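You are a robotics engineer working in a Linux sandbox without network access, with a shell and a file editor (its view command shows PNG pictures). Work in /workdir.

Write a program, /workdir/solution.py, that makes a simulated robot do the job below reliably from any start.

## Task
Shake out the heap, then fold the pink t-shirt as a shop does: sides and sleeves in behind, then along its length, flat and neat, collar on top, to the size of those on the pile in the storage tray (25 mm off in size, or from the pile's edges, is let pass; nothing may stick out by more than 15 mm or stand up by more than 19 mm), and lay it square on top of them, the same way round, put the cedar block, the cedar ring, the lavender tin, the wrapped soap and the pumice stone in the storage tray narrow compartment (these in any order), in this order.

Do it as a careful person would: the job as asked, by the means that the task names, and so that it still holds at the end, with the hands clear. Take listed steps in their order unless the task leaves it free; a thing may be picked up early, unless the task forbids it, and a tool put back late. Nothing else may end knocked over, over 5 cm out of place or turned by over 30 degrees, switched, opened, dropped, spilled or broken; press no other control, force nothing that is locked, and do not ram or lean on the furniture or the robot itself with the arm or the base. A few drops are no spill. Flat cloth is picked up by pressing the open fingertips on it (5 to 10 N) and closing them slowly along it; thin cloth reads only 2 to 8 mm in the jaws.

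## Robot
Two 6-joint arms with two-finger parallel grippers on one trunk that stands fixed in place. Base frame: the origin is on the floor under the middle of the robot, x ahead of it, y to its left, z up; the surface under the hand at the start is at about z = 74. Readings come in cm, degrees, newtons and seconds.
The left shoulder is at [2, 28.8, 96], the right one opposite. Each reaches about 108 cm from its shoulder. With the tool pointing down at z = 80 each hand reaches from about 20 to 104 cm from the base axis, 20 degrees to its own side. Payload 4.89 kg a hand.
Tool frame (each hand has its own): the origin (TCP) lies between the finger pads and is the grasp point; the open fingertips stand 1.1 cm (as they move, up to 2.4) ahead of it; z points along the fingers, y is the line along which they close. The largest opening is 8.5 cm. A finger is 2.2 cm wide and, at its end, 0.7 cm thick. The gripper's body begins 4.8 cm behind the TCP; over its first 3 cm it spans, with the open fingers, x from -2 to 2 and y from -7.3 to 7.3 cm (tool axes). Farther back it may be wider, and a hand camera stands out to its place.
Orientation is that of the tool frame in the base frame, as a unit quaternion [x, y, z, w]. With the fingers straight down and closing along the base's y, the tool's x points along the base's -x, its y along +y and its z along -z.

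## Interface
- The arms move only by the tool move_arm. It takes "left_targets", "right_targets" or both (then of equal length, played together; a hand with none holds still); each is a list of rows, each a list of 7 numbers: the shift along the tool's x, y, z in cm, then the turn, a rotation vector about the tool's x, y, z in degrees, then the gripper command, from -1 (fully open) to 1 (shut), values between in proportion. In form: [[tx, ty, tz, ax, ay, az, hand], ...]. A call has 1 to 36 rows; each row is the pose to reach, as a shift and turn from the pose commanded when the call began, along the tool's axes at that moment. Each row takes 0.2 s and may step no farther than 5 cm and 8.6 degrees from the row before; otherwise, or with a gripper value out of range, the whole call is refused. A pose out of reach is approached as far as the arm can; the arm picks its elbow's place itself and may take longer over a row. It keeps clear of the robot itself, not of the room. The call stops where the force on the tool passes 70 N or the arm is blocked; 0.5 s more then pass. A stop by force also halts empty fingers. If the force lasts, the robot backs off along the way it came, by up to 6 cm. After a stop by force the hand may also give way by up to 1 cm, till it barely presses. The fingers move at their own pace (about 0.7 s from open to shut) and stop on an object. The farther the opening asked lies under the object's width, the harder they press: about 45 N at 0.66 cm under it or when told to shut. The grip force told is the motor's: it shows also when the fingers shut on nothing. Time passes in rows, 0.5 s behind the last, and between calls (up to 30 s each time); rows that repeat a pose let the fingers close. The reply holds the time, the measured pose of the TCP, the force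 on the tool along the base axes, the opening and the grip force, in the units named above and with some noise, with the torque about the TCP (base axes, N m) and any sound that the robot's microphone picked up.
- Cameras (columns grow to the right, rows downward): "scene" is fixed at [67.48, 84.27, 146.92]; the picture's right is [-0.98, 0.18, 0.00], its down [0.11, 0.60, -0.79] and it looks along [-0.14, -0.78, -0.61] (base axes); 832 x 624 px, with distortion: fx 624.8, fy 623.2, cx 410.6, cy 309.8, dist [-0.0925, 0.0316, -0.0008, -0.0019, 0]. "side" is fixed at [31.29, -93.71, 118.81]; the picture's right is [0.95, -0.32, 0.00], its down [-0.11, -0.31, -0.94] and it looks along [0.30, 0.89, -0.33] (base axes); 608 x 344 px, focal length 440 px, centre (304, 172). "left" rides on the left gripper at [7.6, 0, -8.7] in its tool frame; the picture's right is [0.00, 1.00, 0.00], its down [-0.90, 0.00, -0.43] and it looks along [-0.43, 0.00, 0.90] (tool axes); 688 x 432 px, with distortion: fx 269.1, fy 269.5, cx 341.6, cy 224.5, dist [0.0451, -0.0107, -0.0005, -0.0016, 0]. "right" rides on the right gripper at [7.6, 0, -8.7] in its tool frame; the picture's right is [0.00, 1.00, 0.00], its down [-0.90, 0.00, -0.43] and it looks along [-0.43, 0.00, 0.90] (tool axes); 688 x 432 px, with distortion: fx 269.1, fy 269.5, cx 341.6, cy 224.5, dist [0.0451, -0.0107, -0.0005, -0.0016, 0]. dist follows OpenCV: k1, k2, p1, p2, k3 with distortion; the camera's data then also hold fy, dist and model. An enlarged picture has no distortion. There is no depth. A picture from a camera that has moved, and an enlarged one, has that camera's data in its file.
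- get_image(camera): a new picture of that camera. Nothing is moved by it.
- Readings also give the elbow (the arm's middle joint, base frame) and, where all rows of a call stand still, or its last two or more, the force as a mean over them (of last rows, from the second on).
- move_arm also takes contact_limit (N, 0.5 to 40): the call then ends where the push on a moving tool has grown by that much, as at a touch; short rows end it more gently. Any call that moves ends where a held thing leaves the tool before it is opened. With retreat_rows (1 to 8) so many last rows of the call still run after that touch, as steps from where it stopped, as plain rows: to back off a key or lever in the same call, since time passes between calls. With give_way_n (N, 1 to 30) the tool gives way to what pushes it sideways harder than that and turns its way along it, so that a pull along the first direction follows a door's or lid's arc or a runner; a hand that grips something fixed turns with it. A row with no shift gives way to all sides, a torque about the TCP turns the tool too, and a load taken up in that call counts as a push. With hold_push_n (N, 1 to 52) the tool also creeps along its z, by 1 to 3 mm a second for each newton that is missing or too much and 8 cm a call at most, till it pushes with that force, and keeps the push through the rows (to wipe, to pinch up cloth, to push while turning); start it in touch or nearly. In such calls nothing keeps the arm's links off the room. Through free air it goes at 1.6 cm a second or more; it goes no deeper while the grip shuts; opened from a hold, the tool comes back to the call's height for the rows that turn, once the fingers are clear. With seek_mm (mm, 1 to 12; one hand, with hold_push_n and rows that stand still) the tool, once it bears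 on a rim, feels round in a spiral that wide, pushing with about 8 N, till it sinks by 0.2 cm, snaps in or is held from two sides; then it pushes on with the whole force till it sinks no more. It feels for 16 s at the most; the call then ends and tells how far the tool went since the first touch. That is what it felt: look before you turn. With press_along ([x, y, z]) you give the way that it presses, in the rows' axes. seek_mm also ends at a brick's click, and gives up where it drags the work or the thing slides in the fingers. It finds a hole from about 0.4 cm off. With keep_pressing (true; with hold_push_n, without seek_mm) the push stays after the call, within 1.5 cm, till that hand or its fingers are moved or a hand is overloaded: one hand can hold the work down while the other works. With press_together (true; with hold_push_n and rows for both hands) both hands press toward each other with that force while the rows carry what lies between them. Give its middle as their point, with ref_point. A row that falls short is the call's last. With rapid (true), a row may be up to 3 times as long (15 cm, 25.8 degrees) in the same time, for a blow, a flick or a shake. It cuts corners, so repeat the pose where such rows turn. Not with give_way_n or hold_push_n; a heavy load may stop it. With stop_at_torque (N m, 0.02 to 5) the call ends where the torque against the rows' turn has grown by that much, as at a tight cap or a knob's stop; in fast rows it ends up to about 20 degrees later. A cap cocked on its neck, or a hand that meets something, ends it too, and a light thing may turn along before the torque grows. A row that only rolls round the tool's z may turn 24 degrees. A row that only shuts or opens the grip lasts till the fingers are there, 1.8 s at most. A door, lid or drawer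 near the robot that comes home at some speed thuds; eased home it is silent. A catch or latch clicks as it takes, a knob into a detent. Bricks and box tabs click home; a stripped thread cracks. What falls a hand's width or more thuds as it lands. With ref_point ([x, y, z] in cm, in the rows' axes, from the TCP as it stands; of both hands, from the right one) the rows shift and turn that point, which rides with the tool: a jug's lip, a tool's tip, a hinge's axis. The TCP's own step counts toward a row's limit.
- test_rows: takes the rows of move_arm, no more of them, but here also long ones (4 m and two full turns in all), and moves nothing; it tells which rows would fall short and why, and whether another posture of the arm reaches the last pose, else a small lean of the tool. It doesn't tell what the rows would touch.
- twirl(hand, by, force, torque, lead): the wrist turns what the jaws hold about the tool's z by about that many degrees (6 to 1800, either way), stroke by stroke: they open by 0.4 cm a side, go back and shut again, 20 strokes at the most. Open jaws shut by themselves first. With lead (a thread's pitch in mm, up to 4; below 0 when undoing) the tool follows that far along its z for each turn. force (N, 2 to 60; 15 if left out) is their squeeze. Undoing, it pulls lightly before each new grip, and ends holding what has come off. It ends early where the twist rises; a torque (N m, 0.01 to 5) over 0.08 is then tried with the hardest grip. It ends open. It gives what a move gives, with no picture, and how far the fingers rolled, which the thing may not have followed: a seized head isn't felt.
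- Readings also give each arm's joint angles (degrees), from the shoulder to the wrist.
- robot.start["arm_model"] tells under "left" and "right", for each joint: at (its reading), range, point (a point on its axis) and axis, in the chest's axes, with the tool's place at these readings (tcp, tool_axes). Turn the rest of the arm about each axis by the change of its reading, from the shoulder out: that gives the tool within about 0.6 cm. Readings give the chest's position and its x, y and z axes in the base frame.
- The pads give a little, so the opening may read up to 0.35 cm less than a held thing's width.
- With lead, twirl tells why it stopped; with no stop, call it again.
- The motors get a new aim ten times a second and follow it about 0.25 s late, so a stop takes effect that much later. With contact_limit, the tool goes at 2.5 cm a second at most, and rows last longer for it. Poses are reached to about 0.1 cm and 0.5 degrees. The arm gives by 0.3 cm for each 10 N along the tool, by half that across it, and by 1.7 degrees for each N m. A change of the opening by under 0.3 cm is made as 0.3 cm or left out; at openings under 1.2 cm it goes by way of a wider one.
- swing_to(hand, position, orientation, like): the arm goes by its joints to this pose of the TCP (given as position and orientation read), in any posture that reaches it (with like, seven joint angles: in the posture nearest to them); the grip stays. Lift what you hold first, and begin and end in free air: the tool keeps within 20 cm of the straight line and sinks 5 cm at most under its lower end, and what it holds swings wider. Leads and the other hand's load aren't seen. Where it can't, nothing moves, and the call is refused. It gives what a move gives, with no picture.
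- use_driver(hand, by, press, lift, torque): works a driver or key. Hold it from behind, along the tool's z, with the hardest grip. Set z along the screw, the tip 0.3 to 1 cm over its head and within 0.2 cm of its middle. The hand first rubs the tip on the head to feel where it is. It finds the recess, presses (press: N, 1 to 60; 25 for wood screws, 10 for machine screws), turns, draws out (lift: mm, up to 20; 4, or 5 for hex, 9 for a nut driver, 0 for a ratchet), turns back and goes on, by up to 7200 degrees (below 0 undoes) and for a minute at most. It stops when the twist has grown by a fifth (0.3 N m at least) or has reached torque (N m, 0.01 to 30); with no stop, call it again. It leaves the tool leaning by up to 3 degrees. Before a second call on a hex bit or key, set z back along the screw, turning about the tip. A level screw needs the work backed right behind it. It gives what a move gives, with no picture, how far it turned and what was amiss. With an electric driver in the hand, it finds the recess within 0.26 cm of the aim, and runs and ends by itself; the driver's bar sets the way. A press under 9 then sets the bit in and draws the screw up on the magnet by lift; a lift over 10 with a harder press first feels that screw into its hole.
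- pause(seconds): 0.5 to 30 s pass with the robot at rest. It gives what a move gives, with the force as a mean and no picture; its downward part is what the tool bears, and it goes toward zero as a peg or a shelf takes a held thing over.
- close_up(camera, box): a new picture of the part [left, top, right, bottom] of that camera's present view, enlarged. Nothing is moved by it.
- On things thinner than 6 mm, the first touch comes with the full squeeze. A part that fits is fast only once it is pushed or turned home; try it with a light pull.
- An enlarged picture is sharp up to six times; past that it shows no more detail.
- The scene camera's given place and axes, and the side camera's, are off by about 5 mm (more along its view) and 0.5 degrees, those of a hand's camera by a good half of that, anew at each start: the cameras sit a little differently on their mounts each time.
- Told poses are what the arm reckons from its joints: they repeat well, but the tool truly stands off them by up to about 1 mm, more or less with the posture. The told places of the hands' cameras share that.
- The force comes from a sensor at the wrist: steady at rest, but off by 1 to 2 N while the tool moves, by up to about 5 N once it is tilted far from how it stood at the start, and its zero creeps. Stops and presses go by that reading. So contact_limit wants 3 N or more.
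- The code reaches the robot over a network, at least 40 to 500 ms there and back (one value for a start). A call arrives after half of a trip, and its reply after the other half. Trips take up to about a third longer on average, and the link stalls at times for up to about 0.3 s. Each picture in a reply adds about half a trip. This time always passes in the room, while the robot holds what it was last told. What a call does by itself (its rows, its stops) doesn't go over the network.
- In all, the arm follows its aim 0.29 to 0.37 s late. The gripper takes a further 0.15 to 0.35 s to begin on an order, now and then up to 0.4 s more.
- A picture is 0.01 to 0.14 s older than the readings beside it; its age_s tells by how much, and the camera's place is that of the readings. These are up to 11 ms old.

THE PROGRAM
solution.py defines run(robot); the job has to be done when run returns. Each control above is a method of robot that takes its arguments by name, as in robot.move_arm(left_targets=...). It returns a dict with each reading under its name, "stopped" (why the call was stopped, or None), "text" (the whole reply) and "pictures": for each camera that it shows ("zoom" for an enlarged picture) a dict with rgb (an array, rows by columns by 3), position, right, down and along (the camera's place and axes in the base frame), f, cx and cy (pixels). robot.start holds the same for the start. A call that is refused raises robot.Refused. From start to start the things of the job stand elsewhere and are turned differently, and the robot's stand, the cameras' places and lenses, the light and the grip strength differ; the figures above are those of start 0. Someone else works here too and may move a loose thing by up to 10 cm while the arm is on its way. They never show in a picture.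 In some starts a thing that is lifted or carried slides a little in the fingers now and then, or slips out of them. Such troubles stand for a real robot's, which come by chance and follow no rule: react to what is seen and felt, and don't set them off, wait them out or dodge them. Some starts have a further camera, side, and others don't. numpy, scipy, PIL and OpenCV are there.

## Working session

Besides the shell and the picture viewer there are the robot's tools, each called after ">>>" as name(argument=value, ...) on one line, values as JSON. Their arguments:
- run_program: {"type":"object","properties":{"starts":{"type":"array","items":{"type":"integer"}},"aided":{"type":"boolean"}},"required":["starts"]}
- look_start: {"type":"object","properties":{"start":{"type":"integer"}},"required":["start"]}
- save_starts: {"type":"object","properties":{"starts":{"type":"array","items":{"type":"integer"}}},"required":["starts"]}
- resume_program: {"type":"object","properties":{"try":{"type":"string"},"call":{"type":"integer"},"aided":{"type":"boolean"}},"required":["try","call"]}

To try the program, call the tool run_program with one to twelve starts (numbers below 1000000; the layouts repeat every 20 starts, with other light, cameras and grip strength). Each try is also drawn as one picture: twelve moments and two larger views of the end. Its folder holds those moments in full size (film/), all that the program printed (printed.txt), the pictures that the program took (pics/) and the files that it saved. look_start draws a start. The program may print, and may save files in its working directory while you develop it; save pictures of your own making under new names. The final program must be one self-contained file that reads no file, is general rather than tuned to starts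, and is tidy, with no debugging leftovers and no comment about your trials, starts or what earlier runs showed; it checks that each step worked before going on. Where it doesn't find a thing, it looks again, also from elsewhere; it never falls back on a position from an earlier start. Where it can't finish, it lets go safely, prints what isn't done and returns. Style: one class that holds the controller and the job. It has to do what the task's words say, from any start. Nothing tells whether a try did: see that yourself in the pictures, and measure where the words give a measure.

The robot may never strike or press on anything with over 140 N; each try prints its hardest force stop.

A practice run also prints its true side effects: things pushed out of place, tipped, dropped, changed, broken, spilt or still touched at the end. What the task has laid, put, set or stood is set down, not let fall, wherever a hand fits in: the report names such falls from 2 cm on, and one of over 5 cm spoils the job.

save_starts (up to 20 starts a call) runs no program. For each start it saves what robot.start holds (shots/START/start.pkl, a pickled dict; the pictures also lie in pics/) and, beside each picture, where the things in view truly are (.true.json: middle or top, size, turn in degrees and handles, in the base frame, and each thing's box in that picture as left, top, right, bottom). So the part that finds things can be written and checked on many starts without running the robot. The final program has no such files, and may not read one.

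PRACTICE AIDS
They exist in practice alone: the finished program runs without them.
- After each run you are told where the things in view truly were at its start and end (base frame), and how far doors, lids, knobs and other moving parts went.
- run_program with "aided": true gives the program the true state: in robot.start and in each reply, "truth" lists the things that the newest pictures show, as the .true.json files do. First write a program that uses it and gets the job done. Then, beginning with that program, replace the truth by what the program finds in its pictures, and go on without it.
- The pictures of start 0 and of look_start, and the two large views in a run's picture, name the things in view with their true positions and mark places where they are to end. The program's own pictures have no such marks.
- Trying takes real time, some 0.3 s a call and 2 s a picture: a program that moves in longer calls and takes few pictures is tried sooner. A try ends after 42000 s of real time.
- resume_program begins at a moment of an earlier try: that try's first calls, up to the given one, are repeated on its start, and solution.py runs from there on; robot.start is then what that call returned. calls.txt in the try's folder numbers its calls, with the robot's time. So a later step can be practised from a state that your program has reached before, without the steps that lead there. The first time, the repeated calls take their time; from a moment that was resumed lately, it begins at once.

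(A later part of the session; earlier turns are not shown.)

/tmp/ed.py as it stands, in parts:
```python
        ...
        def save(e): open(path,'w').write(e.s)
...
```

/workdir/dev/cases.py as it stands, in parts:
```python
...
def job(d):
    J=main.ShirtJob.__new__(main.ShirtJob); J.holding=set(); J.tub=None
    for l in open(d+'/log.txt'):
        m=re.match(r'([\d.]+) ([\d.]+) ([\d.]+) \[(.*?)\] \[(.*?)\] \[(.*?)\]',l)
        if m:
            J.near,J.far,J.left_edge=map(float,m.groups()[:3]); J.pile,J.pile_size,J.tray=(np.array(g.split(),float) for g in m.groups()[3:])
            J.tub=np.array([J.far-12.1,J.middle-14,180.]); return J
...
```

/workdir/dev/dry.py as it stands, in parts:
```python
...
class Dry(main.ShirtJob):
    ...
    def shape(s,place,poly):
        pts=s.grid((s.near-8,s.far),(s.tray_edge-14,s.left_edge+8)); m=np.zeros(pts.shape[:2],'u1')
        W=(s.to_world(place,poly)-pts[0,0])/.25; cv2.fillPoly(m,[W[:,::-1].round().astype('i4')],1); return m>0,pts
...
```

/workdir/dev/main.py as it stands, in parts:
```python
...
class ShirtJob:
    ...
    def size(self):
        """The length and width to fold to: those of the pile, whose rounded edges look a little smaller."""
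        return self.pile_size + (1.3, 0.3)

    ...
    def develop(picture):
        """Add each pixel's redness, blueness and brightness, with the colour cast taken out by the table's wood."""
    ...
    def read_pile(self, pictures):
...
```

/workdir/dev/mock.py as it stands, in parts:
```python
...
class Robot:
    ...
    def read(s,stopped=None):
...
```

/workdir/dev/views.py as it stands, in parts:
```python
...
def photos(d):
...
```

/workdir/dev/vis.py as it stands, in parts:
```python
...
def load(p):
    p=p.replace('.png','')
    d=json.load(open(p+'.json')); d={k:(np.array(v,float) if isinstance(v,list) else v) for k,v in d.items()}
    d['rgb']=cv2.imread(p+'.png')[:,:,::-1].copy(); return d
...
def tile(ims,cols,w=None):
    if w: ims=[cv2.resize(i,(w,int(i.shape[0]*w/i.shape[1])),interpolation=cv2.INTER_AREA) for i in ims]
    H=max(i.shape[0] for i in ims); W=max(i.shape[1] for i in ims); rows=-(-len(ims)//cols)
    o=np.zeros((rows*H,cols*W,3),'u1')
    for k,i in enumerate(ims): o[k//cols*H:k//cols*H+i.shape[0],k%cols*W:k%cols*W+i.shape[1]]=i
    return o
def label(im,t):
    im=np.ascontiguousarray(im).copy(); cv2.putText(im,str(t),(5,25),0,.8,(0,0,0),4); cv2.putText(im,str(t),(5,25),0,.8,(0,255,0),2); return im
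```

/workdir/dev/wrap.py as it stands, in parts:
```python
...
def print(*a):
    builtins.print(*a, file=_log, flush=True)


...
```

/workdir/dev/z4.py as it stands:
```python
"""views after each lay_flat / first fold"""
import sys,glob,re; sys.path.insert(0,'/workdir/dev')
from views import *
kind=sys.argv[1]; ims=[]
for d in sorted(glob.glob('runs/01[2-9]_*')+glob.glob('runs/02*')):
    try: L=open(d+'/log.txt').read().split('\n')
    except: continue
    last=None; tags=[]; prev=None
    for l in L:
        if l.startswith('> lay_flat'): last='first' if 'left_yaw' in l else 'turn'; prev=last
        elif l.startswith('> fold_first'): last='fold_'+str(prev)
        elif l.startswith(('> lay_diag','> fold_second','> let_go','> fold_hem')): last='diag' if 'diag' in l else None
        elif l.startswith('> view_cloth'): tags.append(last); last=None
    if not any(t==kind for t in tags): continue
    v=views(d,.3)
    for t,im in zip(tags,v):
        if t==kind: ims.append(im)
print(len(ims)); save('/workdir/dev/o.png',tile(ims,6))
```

View /workdir/dev/o.png

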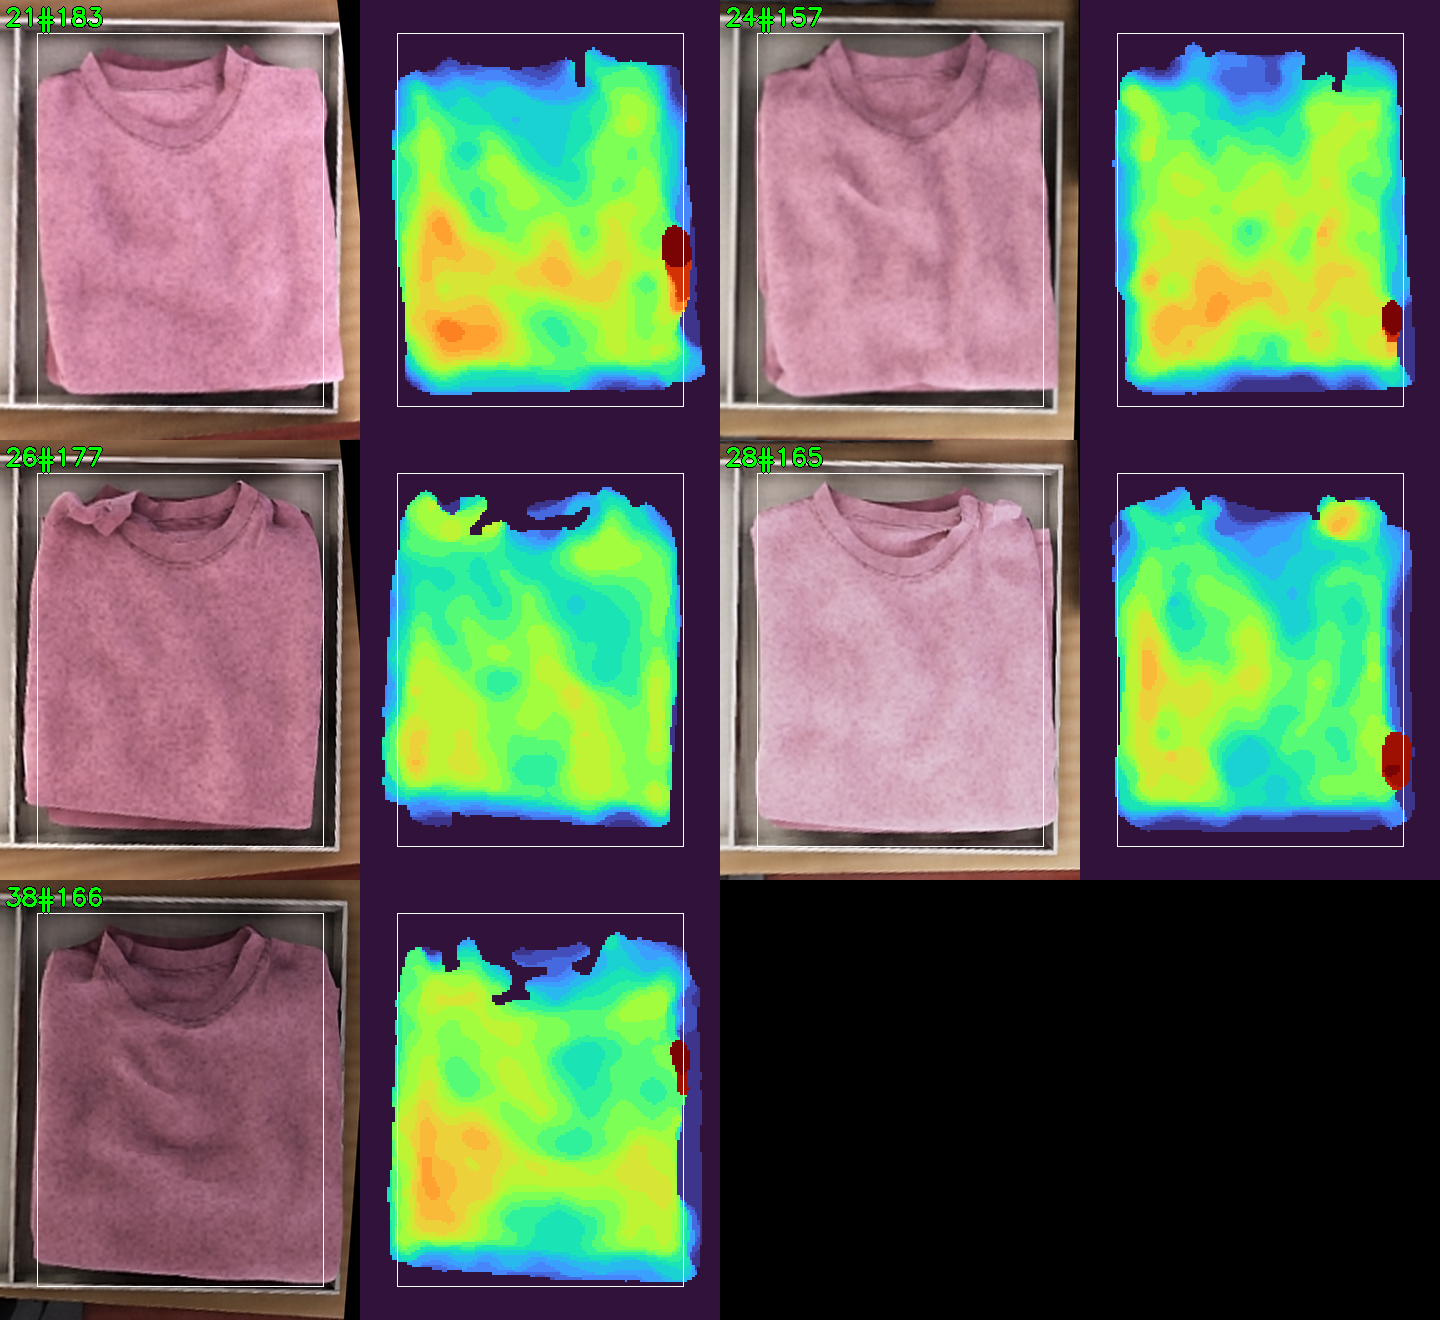

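```bash
cd /workdir && ls runs/019_start126/pics | tail -75 | tr '\n' ' '; cat dev/z3.py | head -30; grep -A12 "> lay_on_pile" runs/019_start126/log.txt | cut -c1-220 | head -5; awk '/> lay_on_pile/{f=1} /> take_back/{exit} f' runs/019_start126/log.txt | grep -v "photo" | cut -c1-230 | head -70
```

```text
205_right.png 207_right.json 207_right.png 208_right.json 208_right.png 209_zoom.json 209_zoom.png 210_scene.json 210_scene.png 211_side.json 211_side.png 214_right.json 214_right.png 216_right.json 216_right.png 217_right.json 217_right.png 218_zoom.json 218_zoom.png 219_scene.json 219_scene.png 220_side.json 220_side.png 226_scene.json 226_scene.png 228_scene.json 228_scene.png 230_scene.json 230_scene.png 231_left.json 231_left.png 233_scene.json 233_scene.png 235_scene.json 235_scene.png 237_scene.json 237_scene.png 239_scene.json 239_scene.png 241_scene.json 241_scene.png 243_scene.json 243_scene.png 244_right.json 244_right.png 246_scene.json 246_scene.png 248_scene.json 248_scene.png 250_scene.json 250_scene.png 252_scene.json 252_scene.png 254_scene.json 254_scene.png 256_scene.json 256_scene.png 257_left.json 257_left.png 259_scene.json 259_scene.png 261_scene.json 261_scene.png 263_scene.json 263_scene.png 265_scene.json 265_scene.png 267_scene.json 267_scene.png 269_scene.json 269_scene.png 272_left.json 272_left.png 273_right.json 273_right.png """python3 dev/z3.py COLS RUNDIR:idx,... : orthos of the fold stages (both cameras), brightness levelled"""
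import sys; sys.path.insert(0,'/workdir/dev')
from cases import *
ims=[]
for a in sys.argv[2:]:
    d,*sel=a.split(':'); d='runs/'+d.replace('s','_start'); P=photos(d); J=job(d)
    ks=[k for k in range(len(P)-1) if P[k][0]=='view_cloth' and 'left' in P[k][1] and P[k+1][0]=='view_cloth']
    for i in sel[0].split(','):
        k=ks[int(i)]
        x=(J.near+2,J.near+float(sel[1]) if len(sel)>1 else J.near+42); y=(J.middle-40,J.middle+40); res=.13
        im=pair(P[k][1],P[k+1][1],x,y,res,74.8)
        im=np.clip(im.astype('f4')*(215/np.percentile(im,97)),0,255).astype('u1')
        ims.append(label(grid(im,x,y,res),'    '+d.split('/')[-1][9:]+P[k][3]))
save('/workdir/dev/o.png',tile(ims,int(sys.argv[1])))
> lay_on_pile ([46.7 22.3 91.0] [36.7 28.6] <(348, 366)> <(348, 366, 2)>) 
> end_of ([46.7 22.3 91.0] <(16013, 2)> 1) 
< end_of ([46.6 38.4 91.0] 11.0) 
   7983s c296.1 #130 n11   | l [57.6 33.6 92.0 0.9 -12.3 0.1] e0.1 F[-0.2 0.7 -0.3] w8.51 g0 | r [35.4 33.2 92.1 1.0 0.1 0.0] e0.3 F[-0.1 -0.2 -0.2] w8.51 g0 
> pinch ({left:[57.6 34.7 74.4 1.0 -11.9 -4.3] right:[35.7 34.3 74.4 1.0 0.1 -4.3]} 8.5 0.496 {left:[57.7 30.9 74.4 1.0 -11.8 -10.8] right:[35.7 30.5 74.4 1.0 0.2 -10.8]}) 
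> lay_on_pile ([46.7 22.3 91.0] [36.7 28.6] <(348, 366)> <(348, 366, 2)>) 
> end_of ([46.7 22.3 91.0] <(16013, 2)> 1) 
< end_of ([46.6 38.4 91.0] 11.0) 
   7983s c296.1 #130 n11   | l [57.6 33.6 92.0 0.9 -12.3 0.1] e0.1 F[-0.2 0.7 -0.3] w8.51 g0 | r [35.4 33.2 92.1 1.0 0.1 0.0] e0.3 F[-0.1 -0.2 -0.2] w8.51 g0 
> pinch ({left:[57.6 34.7 74.4 1.0 -11.9 -4.3] right:[35.7 34.3 74.4 1.0 0.1 -4.3]} 8.5 0.496 {left:[57.7 30.9 74.4 1.0 -11.8 -10.8] right:[35.7 30.5 74.4 1.0 0.2 -10.8]}) 
   8028s c298.2 #131 n7   | l [57.7 34.6 73.6 1.0 -11.8 -4.6] e0.1 F[0.0 0.6 0.9] w8.51 g0 | r [35.7 34.3 73.6 1.0 -0.1 -3.9] e0.1 F[-0.3 -0.6 1.2] w8.51 g0 
        T ([53.4 33.7 75.4] [40.7 33.0 76.8] [52.8 26.5 75.0] [43.6 22.8 76.0] [48.0 39.1 74.2]) {'centre': [47.4, 20.2, 75.1], 'top_z': 77.9, 'lies_open': 0.29}
   8210s c302.1 #132 n13 {hold_push_n:9}  | l [57.7 31.0 74.8 0.9 -11.8 -10.7] e0.2 F[-0.9 3.6 7.3] w1.77 g5 | r [35.7 30.6 74.5 1.0 0.3 -11.0] e0.5 F[0.2 1.8 6.4] w1.6 g3 
        T ([53.6 32.0 77.4] [40.9 30.7 77.6] [52.7 26.5 75.0] [43.6 22.7 76.0] [48.5 34.2 74.5]) {'centre': [47.5, 20.0, 75.2], 'top_z': 78.9, 'lies_open': 0.25}
   8340s c304.5 #133 n1   | l [57.6 30.9 74.8 0.9 -11.8 -10.8] e0.1 F[-2.0 0.4 9.4] w1.08 g36 | r [35.8 30.6 74.6 0.8 0.3 -11.2] e0.1 F[0.9 0.1 7.8] w0.84 g30 
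        T ([53.5 31.7 77.6] [40.9 30.4 77.7] [52.7 26.5 75.0] [43.6 22.7 76.0] [48.4 33.8 74.8]) {'centre': [47.5, 20.0, 75.2], 'top_z': 79.0, 'lies_open': 0.25}
   8736s c312.2 #134 n35   | l [37.3 -25.5 108.1 84.2 -6.9 -1.8] e0.5 F[0.0 -0.4 -0.9] w0.97 g31 | r [35.5 -48.0 108.0 84.3 -0.1 0.2] e0.8 F[-0.1 0.5 -1.0] w0.8 g28 
        T ([37.5 -30.1 110.3] [37.3 -42.6 110.3] [36.3 -30.6 101.4] [37.5 -39.2 98.0] [34.2 -34.8 108.0]) {'centre': [36.6, -36.0, 96.3], 'top_z': 112.4, 'lies_open': 0.06}
        T ([37.5 -30.1 110.3] [37.3 -42.6 110.3] [36.3 -30.6 101.4] [37.5 -39.2 98.0] [34.2 -34.8 108.0]) {'centre': [36.6, -36.0, 96.3], 'top_z': 112.4, 'lies_open': 0.06}
   8940s c316.2 #136 n16   | l [63.3 -28.0 80.5 84.5 -9.9 -10.6] e0.2 F[-3.3 0.9 3.6] w1.01 g32 | r [61.2 -50.3 80.5 84.4 -24.9 2.2] e0.1 F[0.0 0.8 1.3] w0.8 g28 
        T ([63.8 -32.2 83.3] [64.1 -45.2 81.5] [56.8 -32.8 79.9] [52.7 -40.4 78.9] [60.4 -37.3 81.7]) {'centre': [51.5, -37.4, 80.1], 'top_z': 84.8, 'lies_open': 0.23}
> release ({left:1 right:-1} 4.0) 
   9049s c319.2 #138 n5   | l [64.1 -27.0 91.7 84.8 0.8 -8.5] e0.3 F[0.0 -0.1 -0.9] w3.95 g0 | r [63.4 -50.5 91.9 85.0 -24.8 0.1] e0.1 F[0.1 0.0 1.2] w4.01 g0 
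        T ([66.6 -33.3 79.7] [64.8 -45.1 79.8] [56.7 -32.8 80.0] [52.7 -40.4 78.9] [61.6 -37.8 80.4]) {'centre': [51.6, -37.5, 80.0], 'top_z': 85.6, 'lies_open': 0.24}
   level 77.75
> neaten (77.8) 
> judge_pile (77.8) 
> view_pile () 
   9070s c321.2 #139 n6   | l [48.1 9.3 99.1 84.7 -0.0 -0.2] e0.1 F[0.2 0.0 -0.5] w3.95 g0 | r [63.4 -50.5 98.0 85.0 -24.8 0.1] e0.1 F[0.0 -0.7 1.0] w4.01 g0 
   9075s c323.1 #140 n5   | r [56.9 -28.2 119.7 89.8 -0.3 -9.7] e0.1 F[-0.5 -0.6 0.9] w8.47 g0 
   9082s c324.5 #142 n3   | r [49.8 -35.2 119.6 89.8 -0.0 -9.2] e0.1 F[-0.5 -0.8 1.0] w8.47 g0 
< view_pile (<(13072, 2)> <(13072,)>) 
< judge_pile ({left:5.5 right:2.7} 1.8 2.2) 
> draw_shoulders ({left:5.5 right:2.7}) 
   9154s c329.4 #148 n14   | l [62.8 -29.2 79.5 84.3 2.4 -3.0] e0.2 F[0.4 0.3 4.4] w0.0 g28 | r [63.8 -49.5 79.5 84.7 0.1 -0.3] e0.3 F[0.2 -1.1 2.4] w0.0 g26 
        T ([66.5 -33.3 79.7] [64.8 -45.0 78.9] [56.7 -32.7 80.0] [52.7 -40.4 78.9] [62.1 -38.1 81.3]) {'centre': [51.7, -37.5, 79.9], 'top_z': 83.8, 'lies_open': 0.25}
   9313s c332.5 #149 n12 {hold_push_n:4}  | l [65.7 -29.6 79.5 84.2 5.3 -6.2] e0.3 F[-3.3 0.3 3.6] w0.0 g28 | r [65.9 -49.6 78.9 84.2 -0.1 0.2] e0.4 F[-0.5 -0.3 0.6] w0.0 g26 
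        T ([66.8 -33.4 79.4] [64.8 -45.1 79.1] [57.0 -32.7 79.9] [52.7 -40.4 78.9] [65.1 -38.1 81.9]) {'centre': [52.0, -37.5, 79.8], 'top_z': 83.0, 'lies_open': 0.25}
   9370s c333.8 #150 n3   | l [65.7 -29.6 85.2 84.3 6.3 -7.1] e0.3 F[0.1 0.1 -0.4] w0.0 g28 | r [65.8 -49.6 84.9 84.2 0.0 0.3] e0.1 F[-0.1 -1.0 -0.6] w0.0 g26 
        T ([66.7 -33.4 79.4] [64.7 -45.0 79.4] [56.9 -32.7 80.0] [52.7 -40.4 78.9] [69.3 -38.3 78.6]) {'centre': [52.0, -37.5, 79.9], 'top_z': 83.1, 'lies_open': 0.26}
> judge_pile (77.8) 
> view_pile () 
   9387s c336.5 #151 n6   | l [48.0 9.1 99.2 84.3 0.3 0.4] e0.2 F[-0.2 0.2 -0.5] w0.0 g27 | r [65.9 -49.6 90.9 84.2 -0.1 0.2] e0.1 F[0.1 -0.4 -0.5] w0.0 g26 
   9393s c338.6 #152 n6   | r [56.7 -28.2 119.7 90.1 0.3 -9.8] e0.1 F[-0.3 -0.5 0.7] w8.51 g0 
   9399s c340.0 #154 n3   | r [49.8 -35.2 119.7 90.1 -0.2 -9.3] e0.1 F[-0.5 -0.7 0.2] w8.51 g0 
< view_pile (<(14141, 2)> <(14141,)>) 
< judge_pile ({left:5.5 right:1.5} 1.8 2.0) 
> draw_shoulders ({left:5.5 right:1.5}) 
   9474s c345.9 #160 n14   | l [62.9 -29.1 79.4 84.6 2.1 -3.2] e0.2 F[0.7 -0.1 1.4] w0.0 g27 | r [64.9 -49.6 79.4 84.4 0.2 -0.1] e0.1 F[-0.3 -0.8 0.6] w0.0 g29 
        T ([66.7 -33.4 79.4] [64.7 -45.1 79.2] [56.9 -32.7 79.9] [52.7 -40.4 78.9] [69.3 -38.3 78.6]) {'centre': [52.0, -37.5, 79.9], 'top_z': 83.1, 'lies_open': 0.26}
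   9641s c349.0 #161 n12 {hold_push_n:4}  | l [65.6 -29.6 79.2 84.6 5.4 -6.1] e0.2 F[-3.5 0.0 2.9] w0.0 g28 | r [65.8 -49.7 78.7 84.4 -0.3 0.2] e0.6 F[-0.7 0.0 1.0] w0.0 g29 
        T ([67.2 -33.5 79.3] [64.8 -45.0 79.0] [58.1 -32.8 79.9] [53.1 -40.3 78.9] [69.3 -38.4 78.6]) {'centre': [52.8, -37.4, 79.8], 'top_z': 83.0, 'lies_open': 0.26}
   9723s c350.3 #162 n3   | l [65.7 -29.5 85.1 84.5 6.6 -7.3] e0.2 F[0.0 0.3 -0.8] w0.0 g28 | r [65.8 -49.6 84.6 84.4 -0.3 0.2] e0.1 F[-0.3 -0.5 -0.7] w0.0 g29 
        T ([67.1 -33.6 79.4] [64.8 -45.0 79.2] [57.9 -32.9 80.1] [53.1 -40.3 78.9] [69.3 -38.4 78.6]) {'centre': [52.7, -37.4, 79.9], 'top_z': 83.2, 'lies_open': 0.27}
> judge_pile (77.8) 
> view_pile () 
   9760s c353.0 #163 n6   | l [48.1 9.2 99.2 84.5 -0.1 0.2] e0.3 F[0.3 0.1 -0.6] w0.0 g27 | r [65.8 -49.7 90.6 84.4 -0.3 0.3] e0.1 F[0.3 -0.6 0.2] w0.0 g29 
   9767s c355.8 #164 n6   | r [56.8 -28.0 119.6 90.0 0.1 -9.6] e0.3 F[-0.9 -0.6 0.5] w8.51 g0 
   9773s c357.3 #166 n3   | r [49.8 -35.2 119.7 90.0 0.2 -9.5] e0.1 F[-0.1 -0.1 0.8] w8.51 g0 
< view_pile (<(14335, 2)> <(14335,)>) 
< judge_pile ({left:-0.276 right:0.974} 2.5 1.8) 
> pat_fold () 
   9790s c361.9 #172 n8   | l [43.9 -28.3 85.4 84.5 -0.9 0.1] e0.1 F[0.3 0.4 -0.3] w6.04 g0 | r [42.0 -46.4 85.5 84.5 -0.3 -0.1] e0.3 F[0.1 -0.8 -0.3] w6.0 g0 
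   9889s c365.9 #173 n15 {contact_limit:8} stopped in row 15 (left hand): the force on the tool changed by as muc | l [44.1 -28.4 79.0 84.6 -0.7 -0.5] e0.6 F[-0.2 0.7 3.2] w6.04 g0 | r [42.3 -46.3 78.8 84.5 -0.1 0.2] e0.4 F[-1.0 -
        T ([67.1 -33.5 79.4] [64.8 -45.1 79.2] [57.9 -32.9 80.0] [53.1 -40.3 78.9] [69.3 -38.4 78.6]) {'centre': [52.7, -37.4, 79.6], 'top_z': 83.1, 'lies_open': 0.26}
   9973s c368.0 #174 n7   | l [44.0 -28.3 85.2 84.2 -1.8 0.3] e0.2 F[-0.2 0.6 -0.8] w6.04 g0 | r [42.3 -46.3 85.3 84.5 0.3 -0.2] e0.1 F[-0.2 -0.3 0.1] w6.0 g0 
        T ([67.1 -33.5 79.4] [64.8 -45.0 79.2] [57.9 -32.8 80.0] [53.1 -40.3 78.9] [69.3 -38.4 78.6]) {'centre': [52.7, -37.4, 79.7], 'top_z': 83.1, 'lies_open': 0.26}
> judge_pile (77.8) 
> view_pile () 
   9979s c369.9 #175 n6   | l [48.0 9.2 99.1 84.1 -0.3 -0.4] e0.1 F[0.5 0.1 -0.5] w6.04 g0 | r [42.3 -46.3 91.3 84.5 0.3 -0.2] e0.0 F[-0.3 -0.3 -0.4] w6.0 g0 
   9984s c371.8 #176 n6   | r [56.9 -28.2 119.5 89.5 -0.4 -9.5] e0.2 F[-0.1 -0.7 1.0] w8.51 g0 
   9989s c373.2 #178 n3   | r [49.9 -35.2 119.8 90.2 0.3 -9.4] e0.1 F[0.0 -0.9 0.9] w8.51 g0 
< view_pile (<(14319, 2)> <(14319,)>) 
< judge_pile ({left:-0.276 right:0.974} 2.5 1.0) 
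< neaten True 
```

```bash
cd /workdir && cat > dev/zz.py <<'EOF'
"""python3 dev/zz.py RUN... : top halves of the zoom pictures of the pile, a row per run"""
import sys,glob,cv2,numpy as np
sys.path.insert(0,'/workdir/dev')
from views import tile,save,label
rows=[]
for d in sys.argv[1:]:
    Z=sorted(glob.glob(f'runs/{d}/pics/*_zoom.png'))[1:5]; ims=[]
    for z in Z:
        im=cv2.imread(z)[...,::-1]; im=cv2.resize(im,(470,int(470*im.shape[0]/im.shape[1])),interpolation=cv2.INTER_AREA)
        im=np.clip(im.astype('f4')*(235/np.percentile(im,97)),0,255).astype('u1')
        ims.append(label(np.ascontiguousarray(im[:250]),d[-3:]+' '+z.split('/')[-1][:3]))
    ims+=[np.zeros_like(ims[0])]*(4-len(ims)); rows+=ims
save('dev/o.png',tile(rows,4))
EOF
python3 dev/zz.py 019_start121 019_start124 019_start126 019_start128 019_start138 018_start103 018_start113 018_start117
```

```text
(no output)
```

View /workdir/dev/o.png

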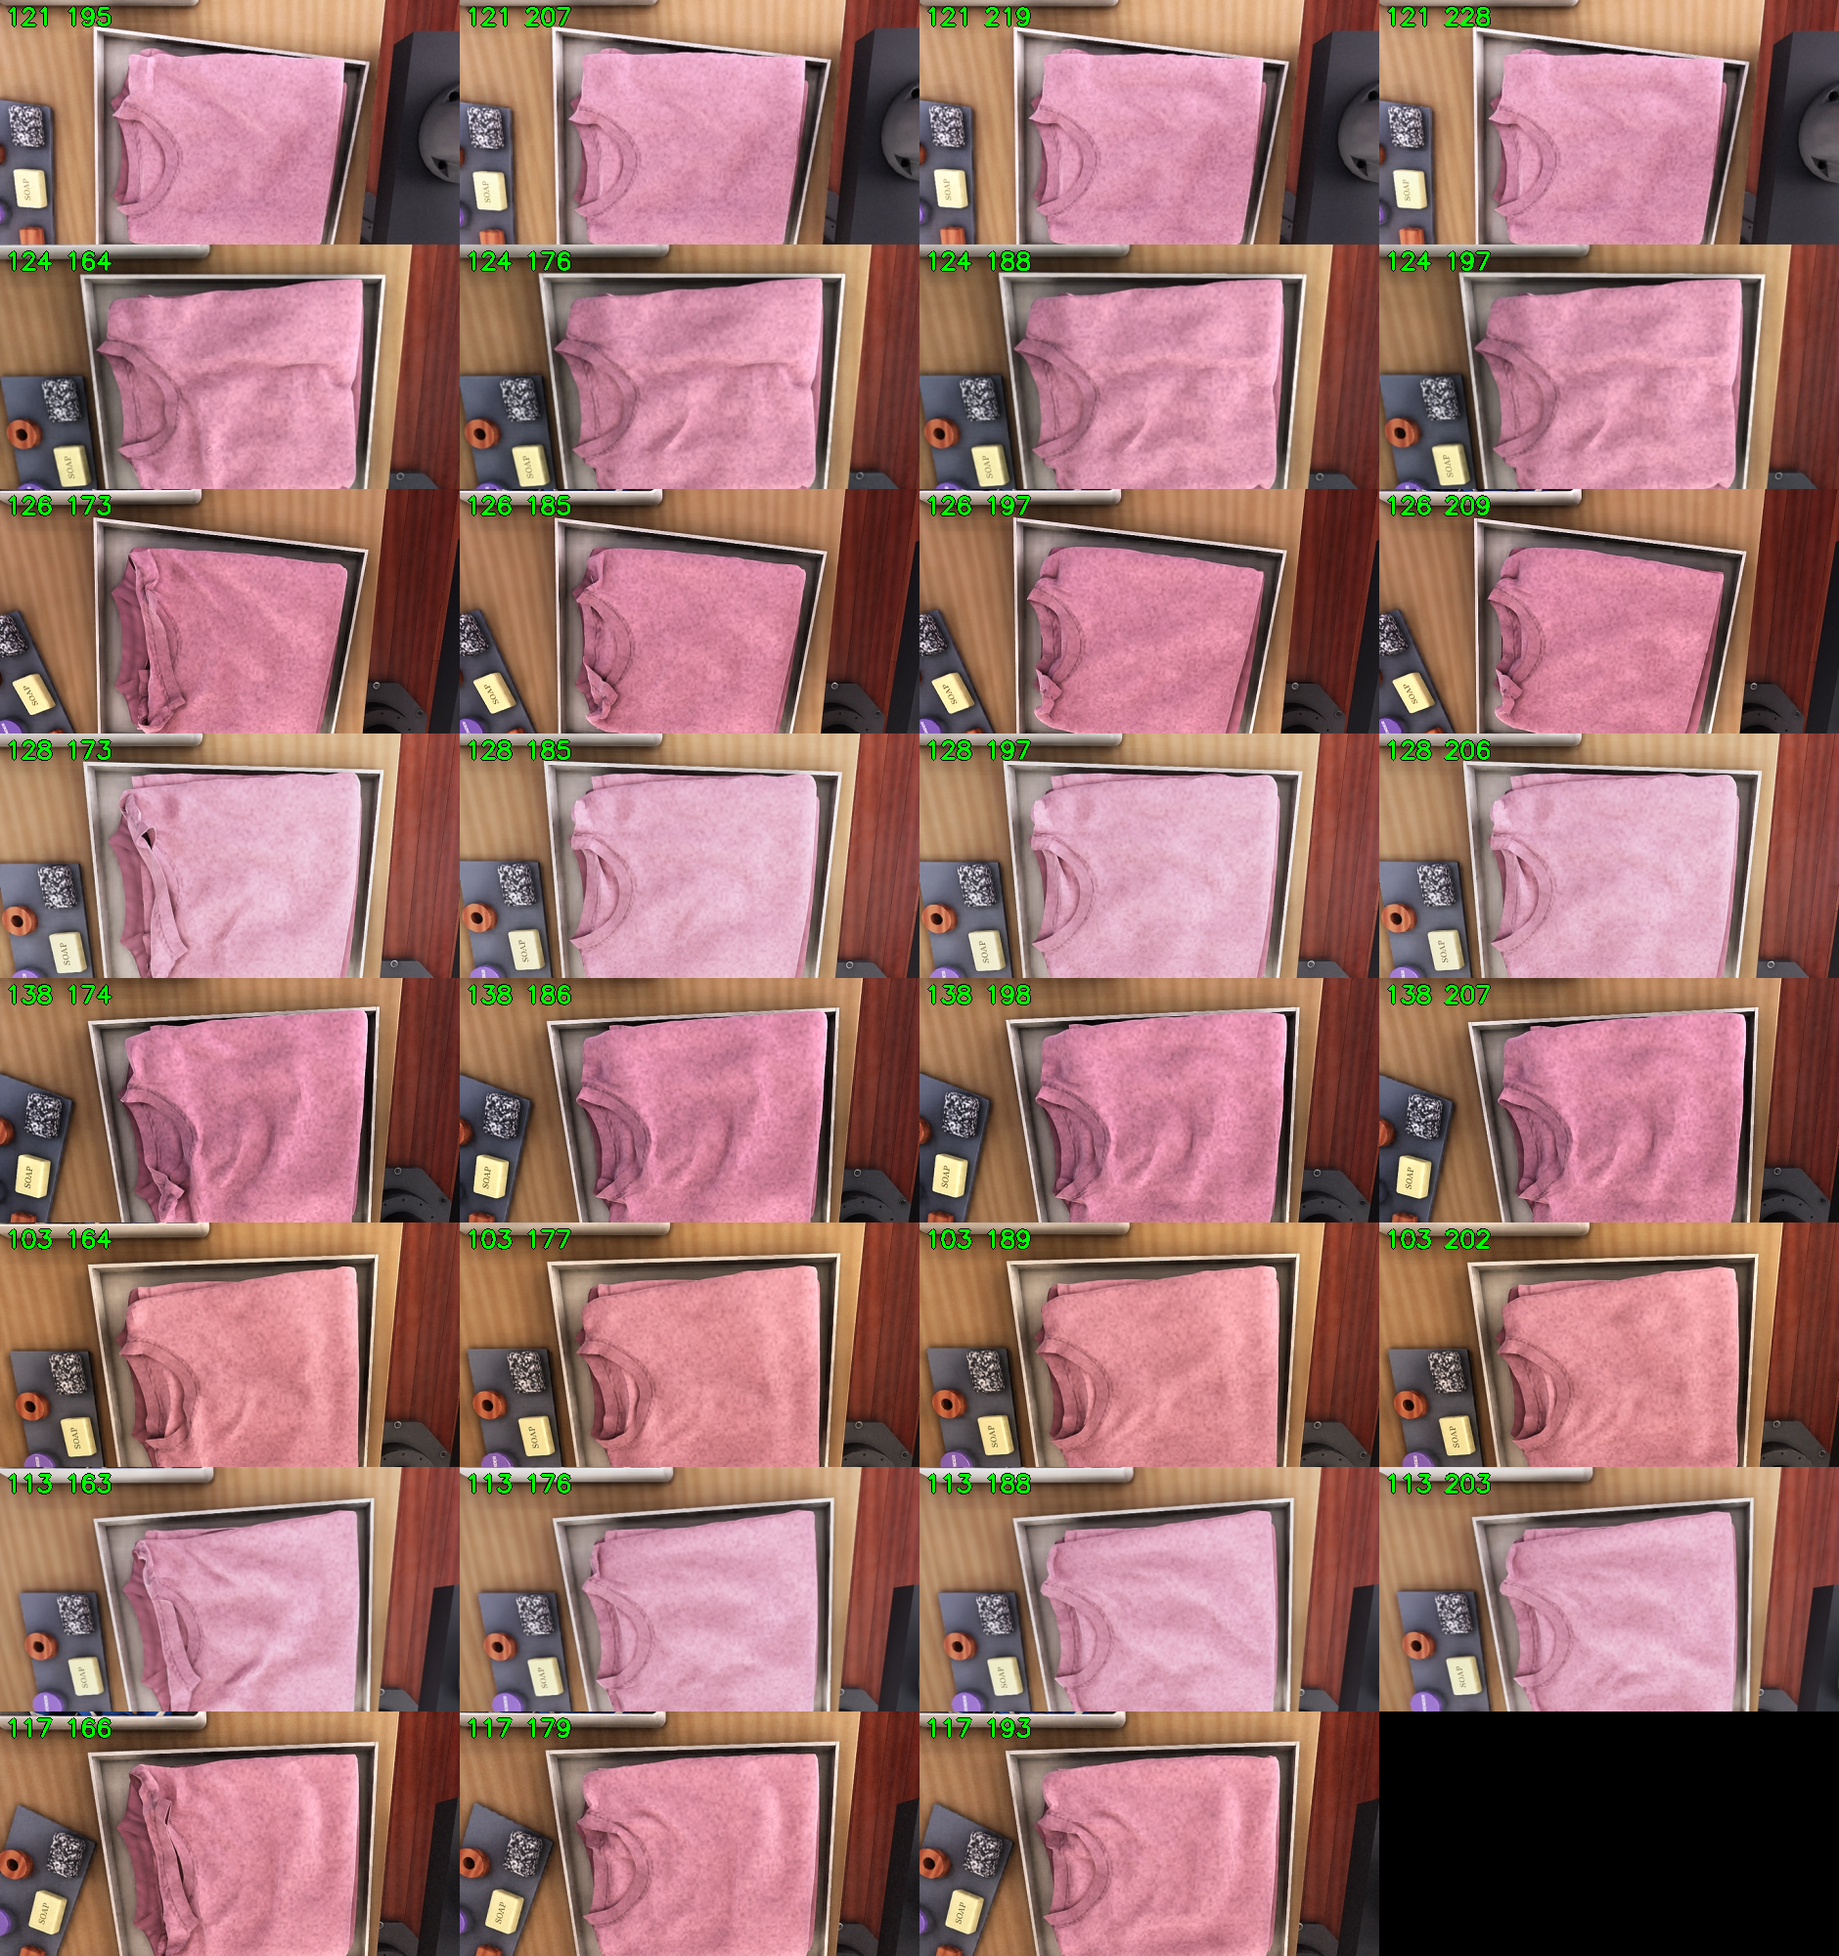

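```bash
cd /workdir && export PYTHONPATH=$PYTHONPATH:dev; cat > dev/t26.py <<'EOF'
"""edges of the laid shirt against the bare pile's, same measure"""
from cases import *
from main import *
def pic(J,p): return dict(J.develop({a:b for a,b in load(p).items() if not isinstance(b,str)}),shut=False)
for d in sys.argv[1:]:
    d='runs/'+d; J=job(d); P=[p for p in photos(d) if p[0]=='view_pile']
    L=open(d+'/log.txt').read().split('> lay_on_pile')[0]
    m=re.findall(r'< measure_fold \(\[(.*?)\] \[(.*?)\]',L)[-1]; J.pile,J.pile_size=(np.array(g.split(),float) for g in m)
    P=[P[i:i+2] for i in range(0,len(P),3)]
    print(d,J.pile,J.pile_size)
    for k,(a,b) in enumerate(P):
        cloth,h=J.read_pile([pic(J,a[1]),pic(J,b[1])])
        def reach(axis,end,st): return np.array([(end*cloth[np.abs(cloth[:,1-axis]-s)<.5,axis]).max(initial=0) for s in st])
        if k==0: level=np.median(h)
        else: cloth=cloth[h>level+.7] if 0 else cloth
        l,r=reach(1,1,(-13,-4,5,11)),reach(1,-1,(-13,-4,5,11))
        if k in (0,1,len(P)-1): print('  ',k,'fold',(reach(0,-1,(9,0,-9))-J.size[0]/2).round(1),'mid',((l-r)/2).round(1),'w',(l+r).round(1),'sh',(J.size[0]/2-2.3-reach(0,1,(11.5,-11.5))).round(1),'tip',(cloth[:,0].max()-J.size[0]/2).round(1))
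EOF
python3 dev/t26.py 018_start103 018_start113 018_start117 019_start121 019_start124 019_start126 019_start128 019_start138; python3 dev/z4.py diag | tail -1; python3 dev/views.py runs/019_start131 runs/019_start121:1,2 runs/018_start109:1,2,3 runs/018_start101:1,2
```

```text
runs/018_start103 [ 52.3 -39.4   2.5] [35.8 27.3]
   0 fold [-1.8 -1.5 -1.5] mid [0.  0.  0.1 0. ] w [26.  26.  26.8 27. ] sh [1.7 1.5] tip -1.5
   1 fold [-0.8 -1.  -1.8] mid [0.  0.2 0.5 0.9] w [29.  28.5 28.5 28.8] sh [2.7 1.7] tip -2.5
57Traceback (most recent call last):
  File "/workdir/dev/t26.py", line 11, in <module>
    for k,(a,b) in enumerate(P):
          ^^^^^
ValueError: not enough values to unpack (expected 2, got 1)
```

View /workdir/dev/o.png

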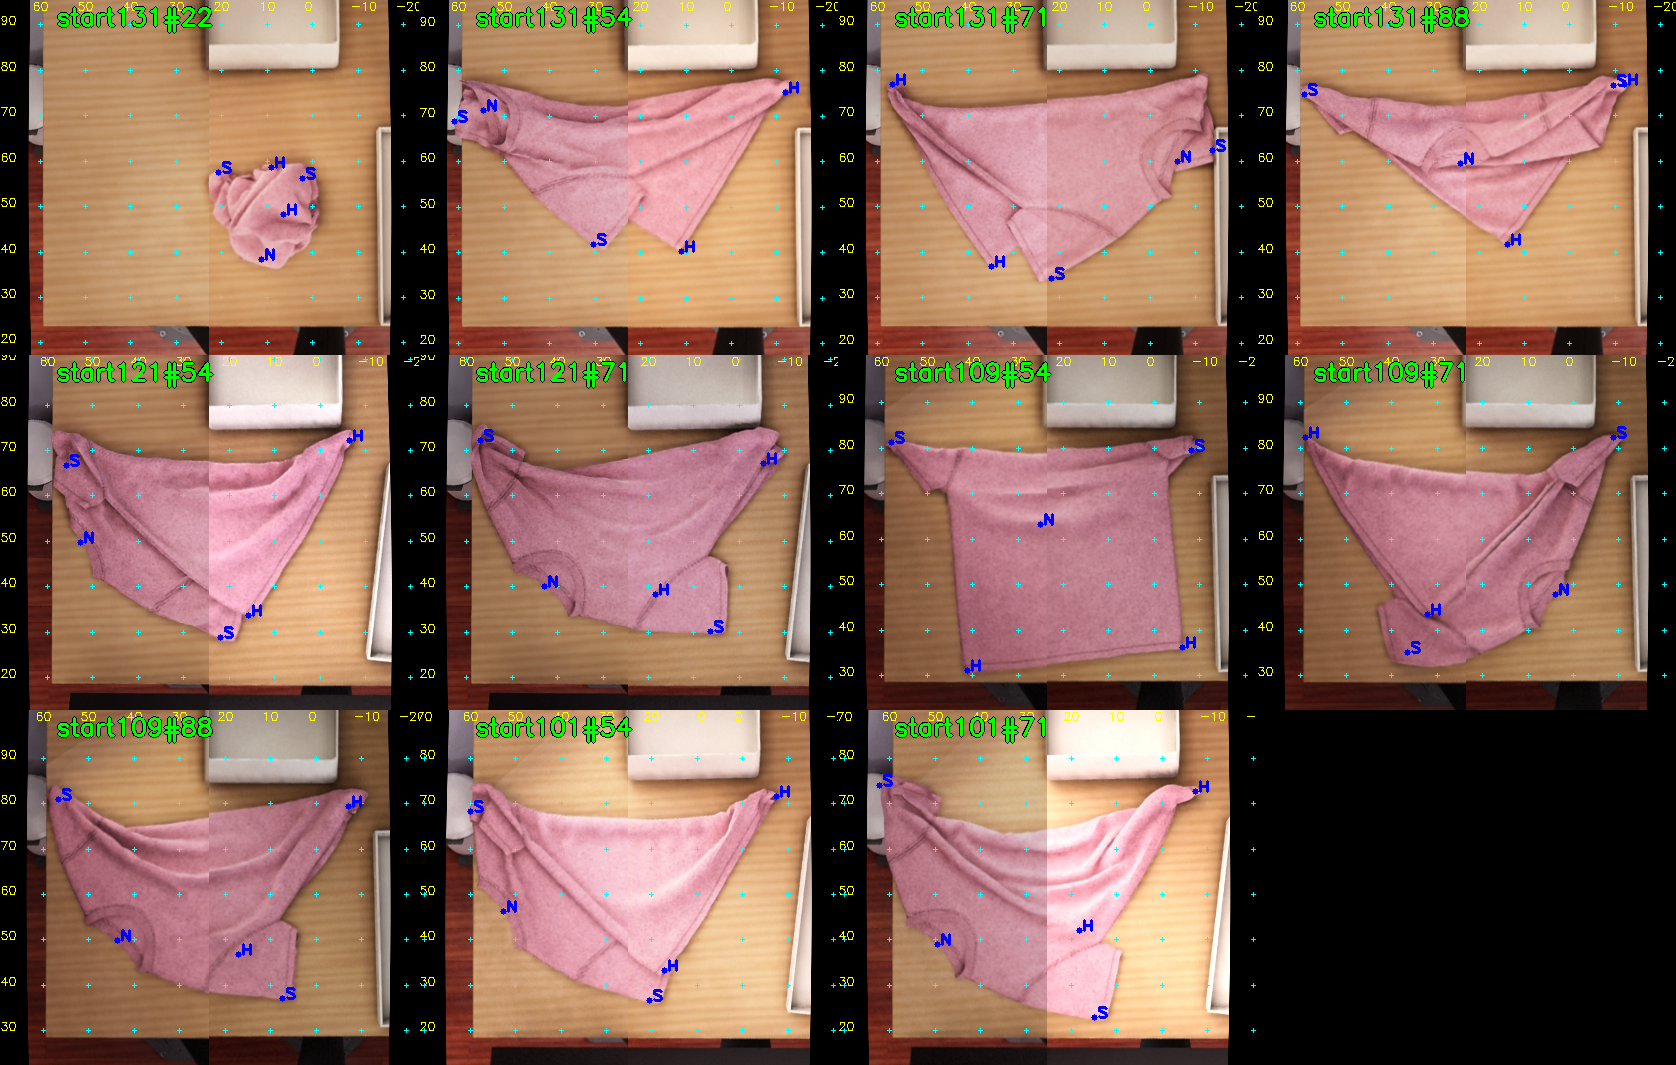

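```bash
cd /workdir && export PYTHONPATH=$PYTHONPATH:dev; sed -i 's/    P=\[P\[i:i+2\] for i in range(0,len(P),3)\]/    P=[P[i:i+2] for i in range(0,len(P)-1,3)][:1+len(re.findall("< judge_pile",open(d+"\/log.txt").read()))]/' dev/t26.py; python3 dev/t26.py 018_start103 018_start113 018_start117 019_start121 019_start124 019_start126 019_start128 019_start138 2>&1 | head -50
```

```text
runs/018_start103 [ 52.3 -39.4   2.5] [35.8 27.3]
   0 fold [-1.8 -1.5 -1.5] mid [0.  0.  0.1 0. ] w [26.  26.  26.8 27. ] sh [1.7 1.5] tip -1.5
   1 fold [-0.8 -1.  -1.8] mid [0.  0.2 0.5 0.9] w [29.  28.5 28.5 28.8] sh [2.7 1.7] tip -2.5
   4 fold [-0.8 -1.  -1.5] mid [-0.1  0.4  0.8  0.9] w [28.8 28.8 29.  28.8] sh [1.2 1.2] tip -2.3
runs/018_start113 [ 47.  -49.1   4.9] [36.2 27.8]
   0 fold [-2.  -1.5 -1.8] mid [ 0.  -0.1  0.1  0. ] w [26.5 26.2 27.2 27.5] sh [1.4 1.4] tip -1.5
   1 fold [-2.  -1.8 -1.8] mid [ 0.1  0.  -0.5  0. ] w [29.8 28.5 27.5 29.5] sh [3.9 3.7] tip -5.2
   4 fold [-2.  -1.8 -1.8] mid [0.1 0.1 0.4 0.1] w [29.8 28.8 29.2 28.8] sh [2.2 2.2] tip -1.2
runs/018_start117 [ 46.9 -45.5   2.6] [36.  27.5]
   0 fold [-1.9 -1.6 -1.6] mid [ 0.  -0.1  0.1  0. ] w [26.  25.8 26.8 27. ] sh [1.8 1.6] tip -1.6
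   1 fold [-1.9 -1.6 -1.6] mid [-0.6 -0.4 -0.2 -0.4] w [28.8 29.2 28.5 28.8] sh [4.3 3.8] tip -5.9
   3 fold [-1.9 -1.6 -1.4] mid [-0.5 -0.5 -0.4 -0.2] w [28.5 29.  28.8 28. ] sh [0.6 1.3] tip -1.6
runs/019_start121 [ 42.8 -37.9  -5.5] [36.3 27.7]
   0 fold [-1.8 -1.5 -1.5] mid [0.1 0.1 0.2 0.1] w [26.2 26.2 27.  27.2] sh [1.7 1.5] tip -1.5
   1 fold [-1.5 -1.5 -1.5] mid [-1.6 -0.9  0.  -0.2] w [29.2 29.2 29.  29. ] sh [2.  1.7] tip -2.5
   3 fold [-1.3 -1.5 -1.8] mid [-1.5 -0.8 -0.1 -0.1] w [29.5 29.5 29.2 29.2] sh [2.  1.2] tip -2.0
runs/019_start124 [ 53.  -50.6   0.7] [36.2 27.5]
   0 fold [-1.8 -1.5 -1.8] mid [0.1 0.  0.2 0.1] w [26.2 26.  27.  27.2] sh [1.7 1.7] tip -1.5
   1 fold [-1.5 -1.5 -1.8] mid [-1.1 -0.2  0.   0.1] w [28.8 29.  28.5 28.2] sh [ 2.2 -0.1] tip -1.2
   3 fold [-1.2 -1.5 -1.8] mid [-1.1 -0.2  0.1  0. ] w [28.8 29.  28.8 28.5] sh [ 1.4 -0.1] tip -1.2
runs/019_start126 [ 53.3 -38.4  -5.6] [35.7 27.3]
   0 fold [-1.8 -1.5 -1.8] mid [0.1 0.  0.  0.1] w [26.2 26.  26.5 26.8] sh [1.7 1.4] tip -1.5
   1 fold [-1.8 -1.5 -1.2] mid [0.8 0.5 0.2 0.4] w [29.  29.  28.  27.8] sh [5.9 2.9] tip -5.0
   4 fold [-1.8 -2.5 -1.8] mid [1.2 0.8 0.4 0.2] w [28.5 29.  28.8 27.5] sh [-0.3  1.2] tip -1.2
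runs/019_start128 [ 52.3 -49.9  -1.1] [36.2 27.6]
   0 fold [-1.8 -1.8 -1.8] mid [-0.2 -0.1 -0.1  0. ] w [26.  25.8 26.8 27. ] sh [1.9 1.7] tip -1.5
   1 fold [-1.8 -1.8 -1.8] mid [-0.9 -0.8 -0.9 -0.4] w [29.8 29.  28.8 29.8] sh [4.2 2.4] tip -4.5
   3 fold [-2.  -1.8 -1.8] mid [-0.6 -0.8 -0.5 -0.4] w [29.8 29.  29.5 29.8] sh [0.7 0.4] tip -1.5
runs/019_start138 [ 51.9 -37.7   3.3] [36.4 28. ]
   0 fold [-1.8 -1.6 -1.6] mid [0.  0.  0.1 0.1] w [26.5 26.5 27.2 27.2] sh [1.8 1.5] tip -2.3
   1 fold [-1.8 -1.1 -0.8] mid [-0.5 -0.6 -0.8 -1. ] w [31.  30.8 30.  29.5] sh [3.  1.8] tip -2.6
   3 fold [-1.6 -1.1 -0.8] mid [-0.5 -0.6 -0.8 -0.9] w [31.  30.8 30.  29.8] sh [1.5 0.8] tip -2.3
```

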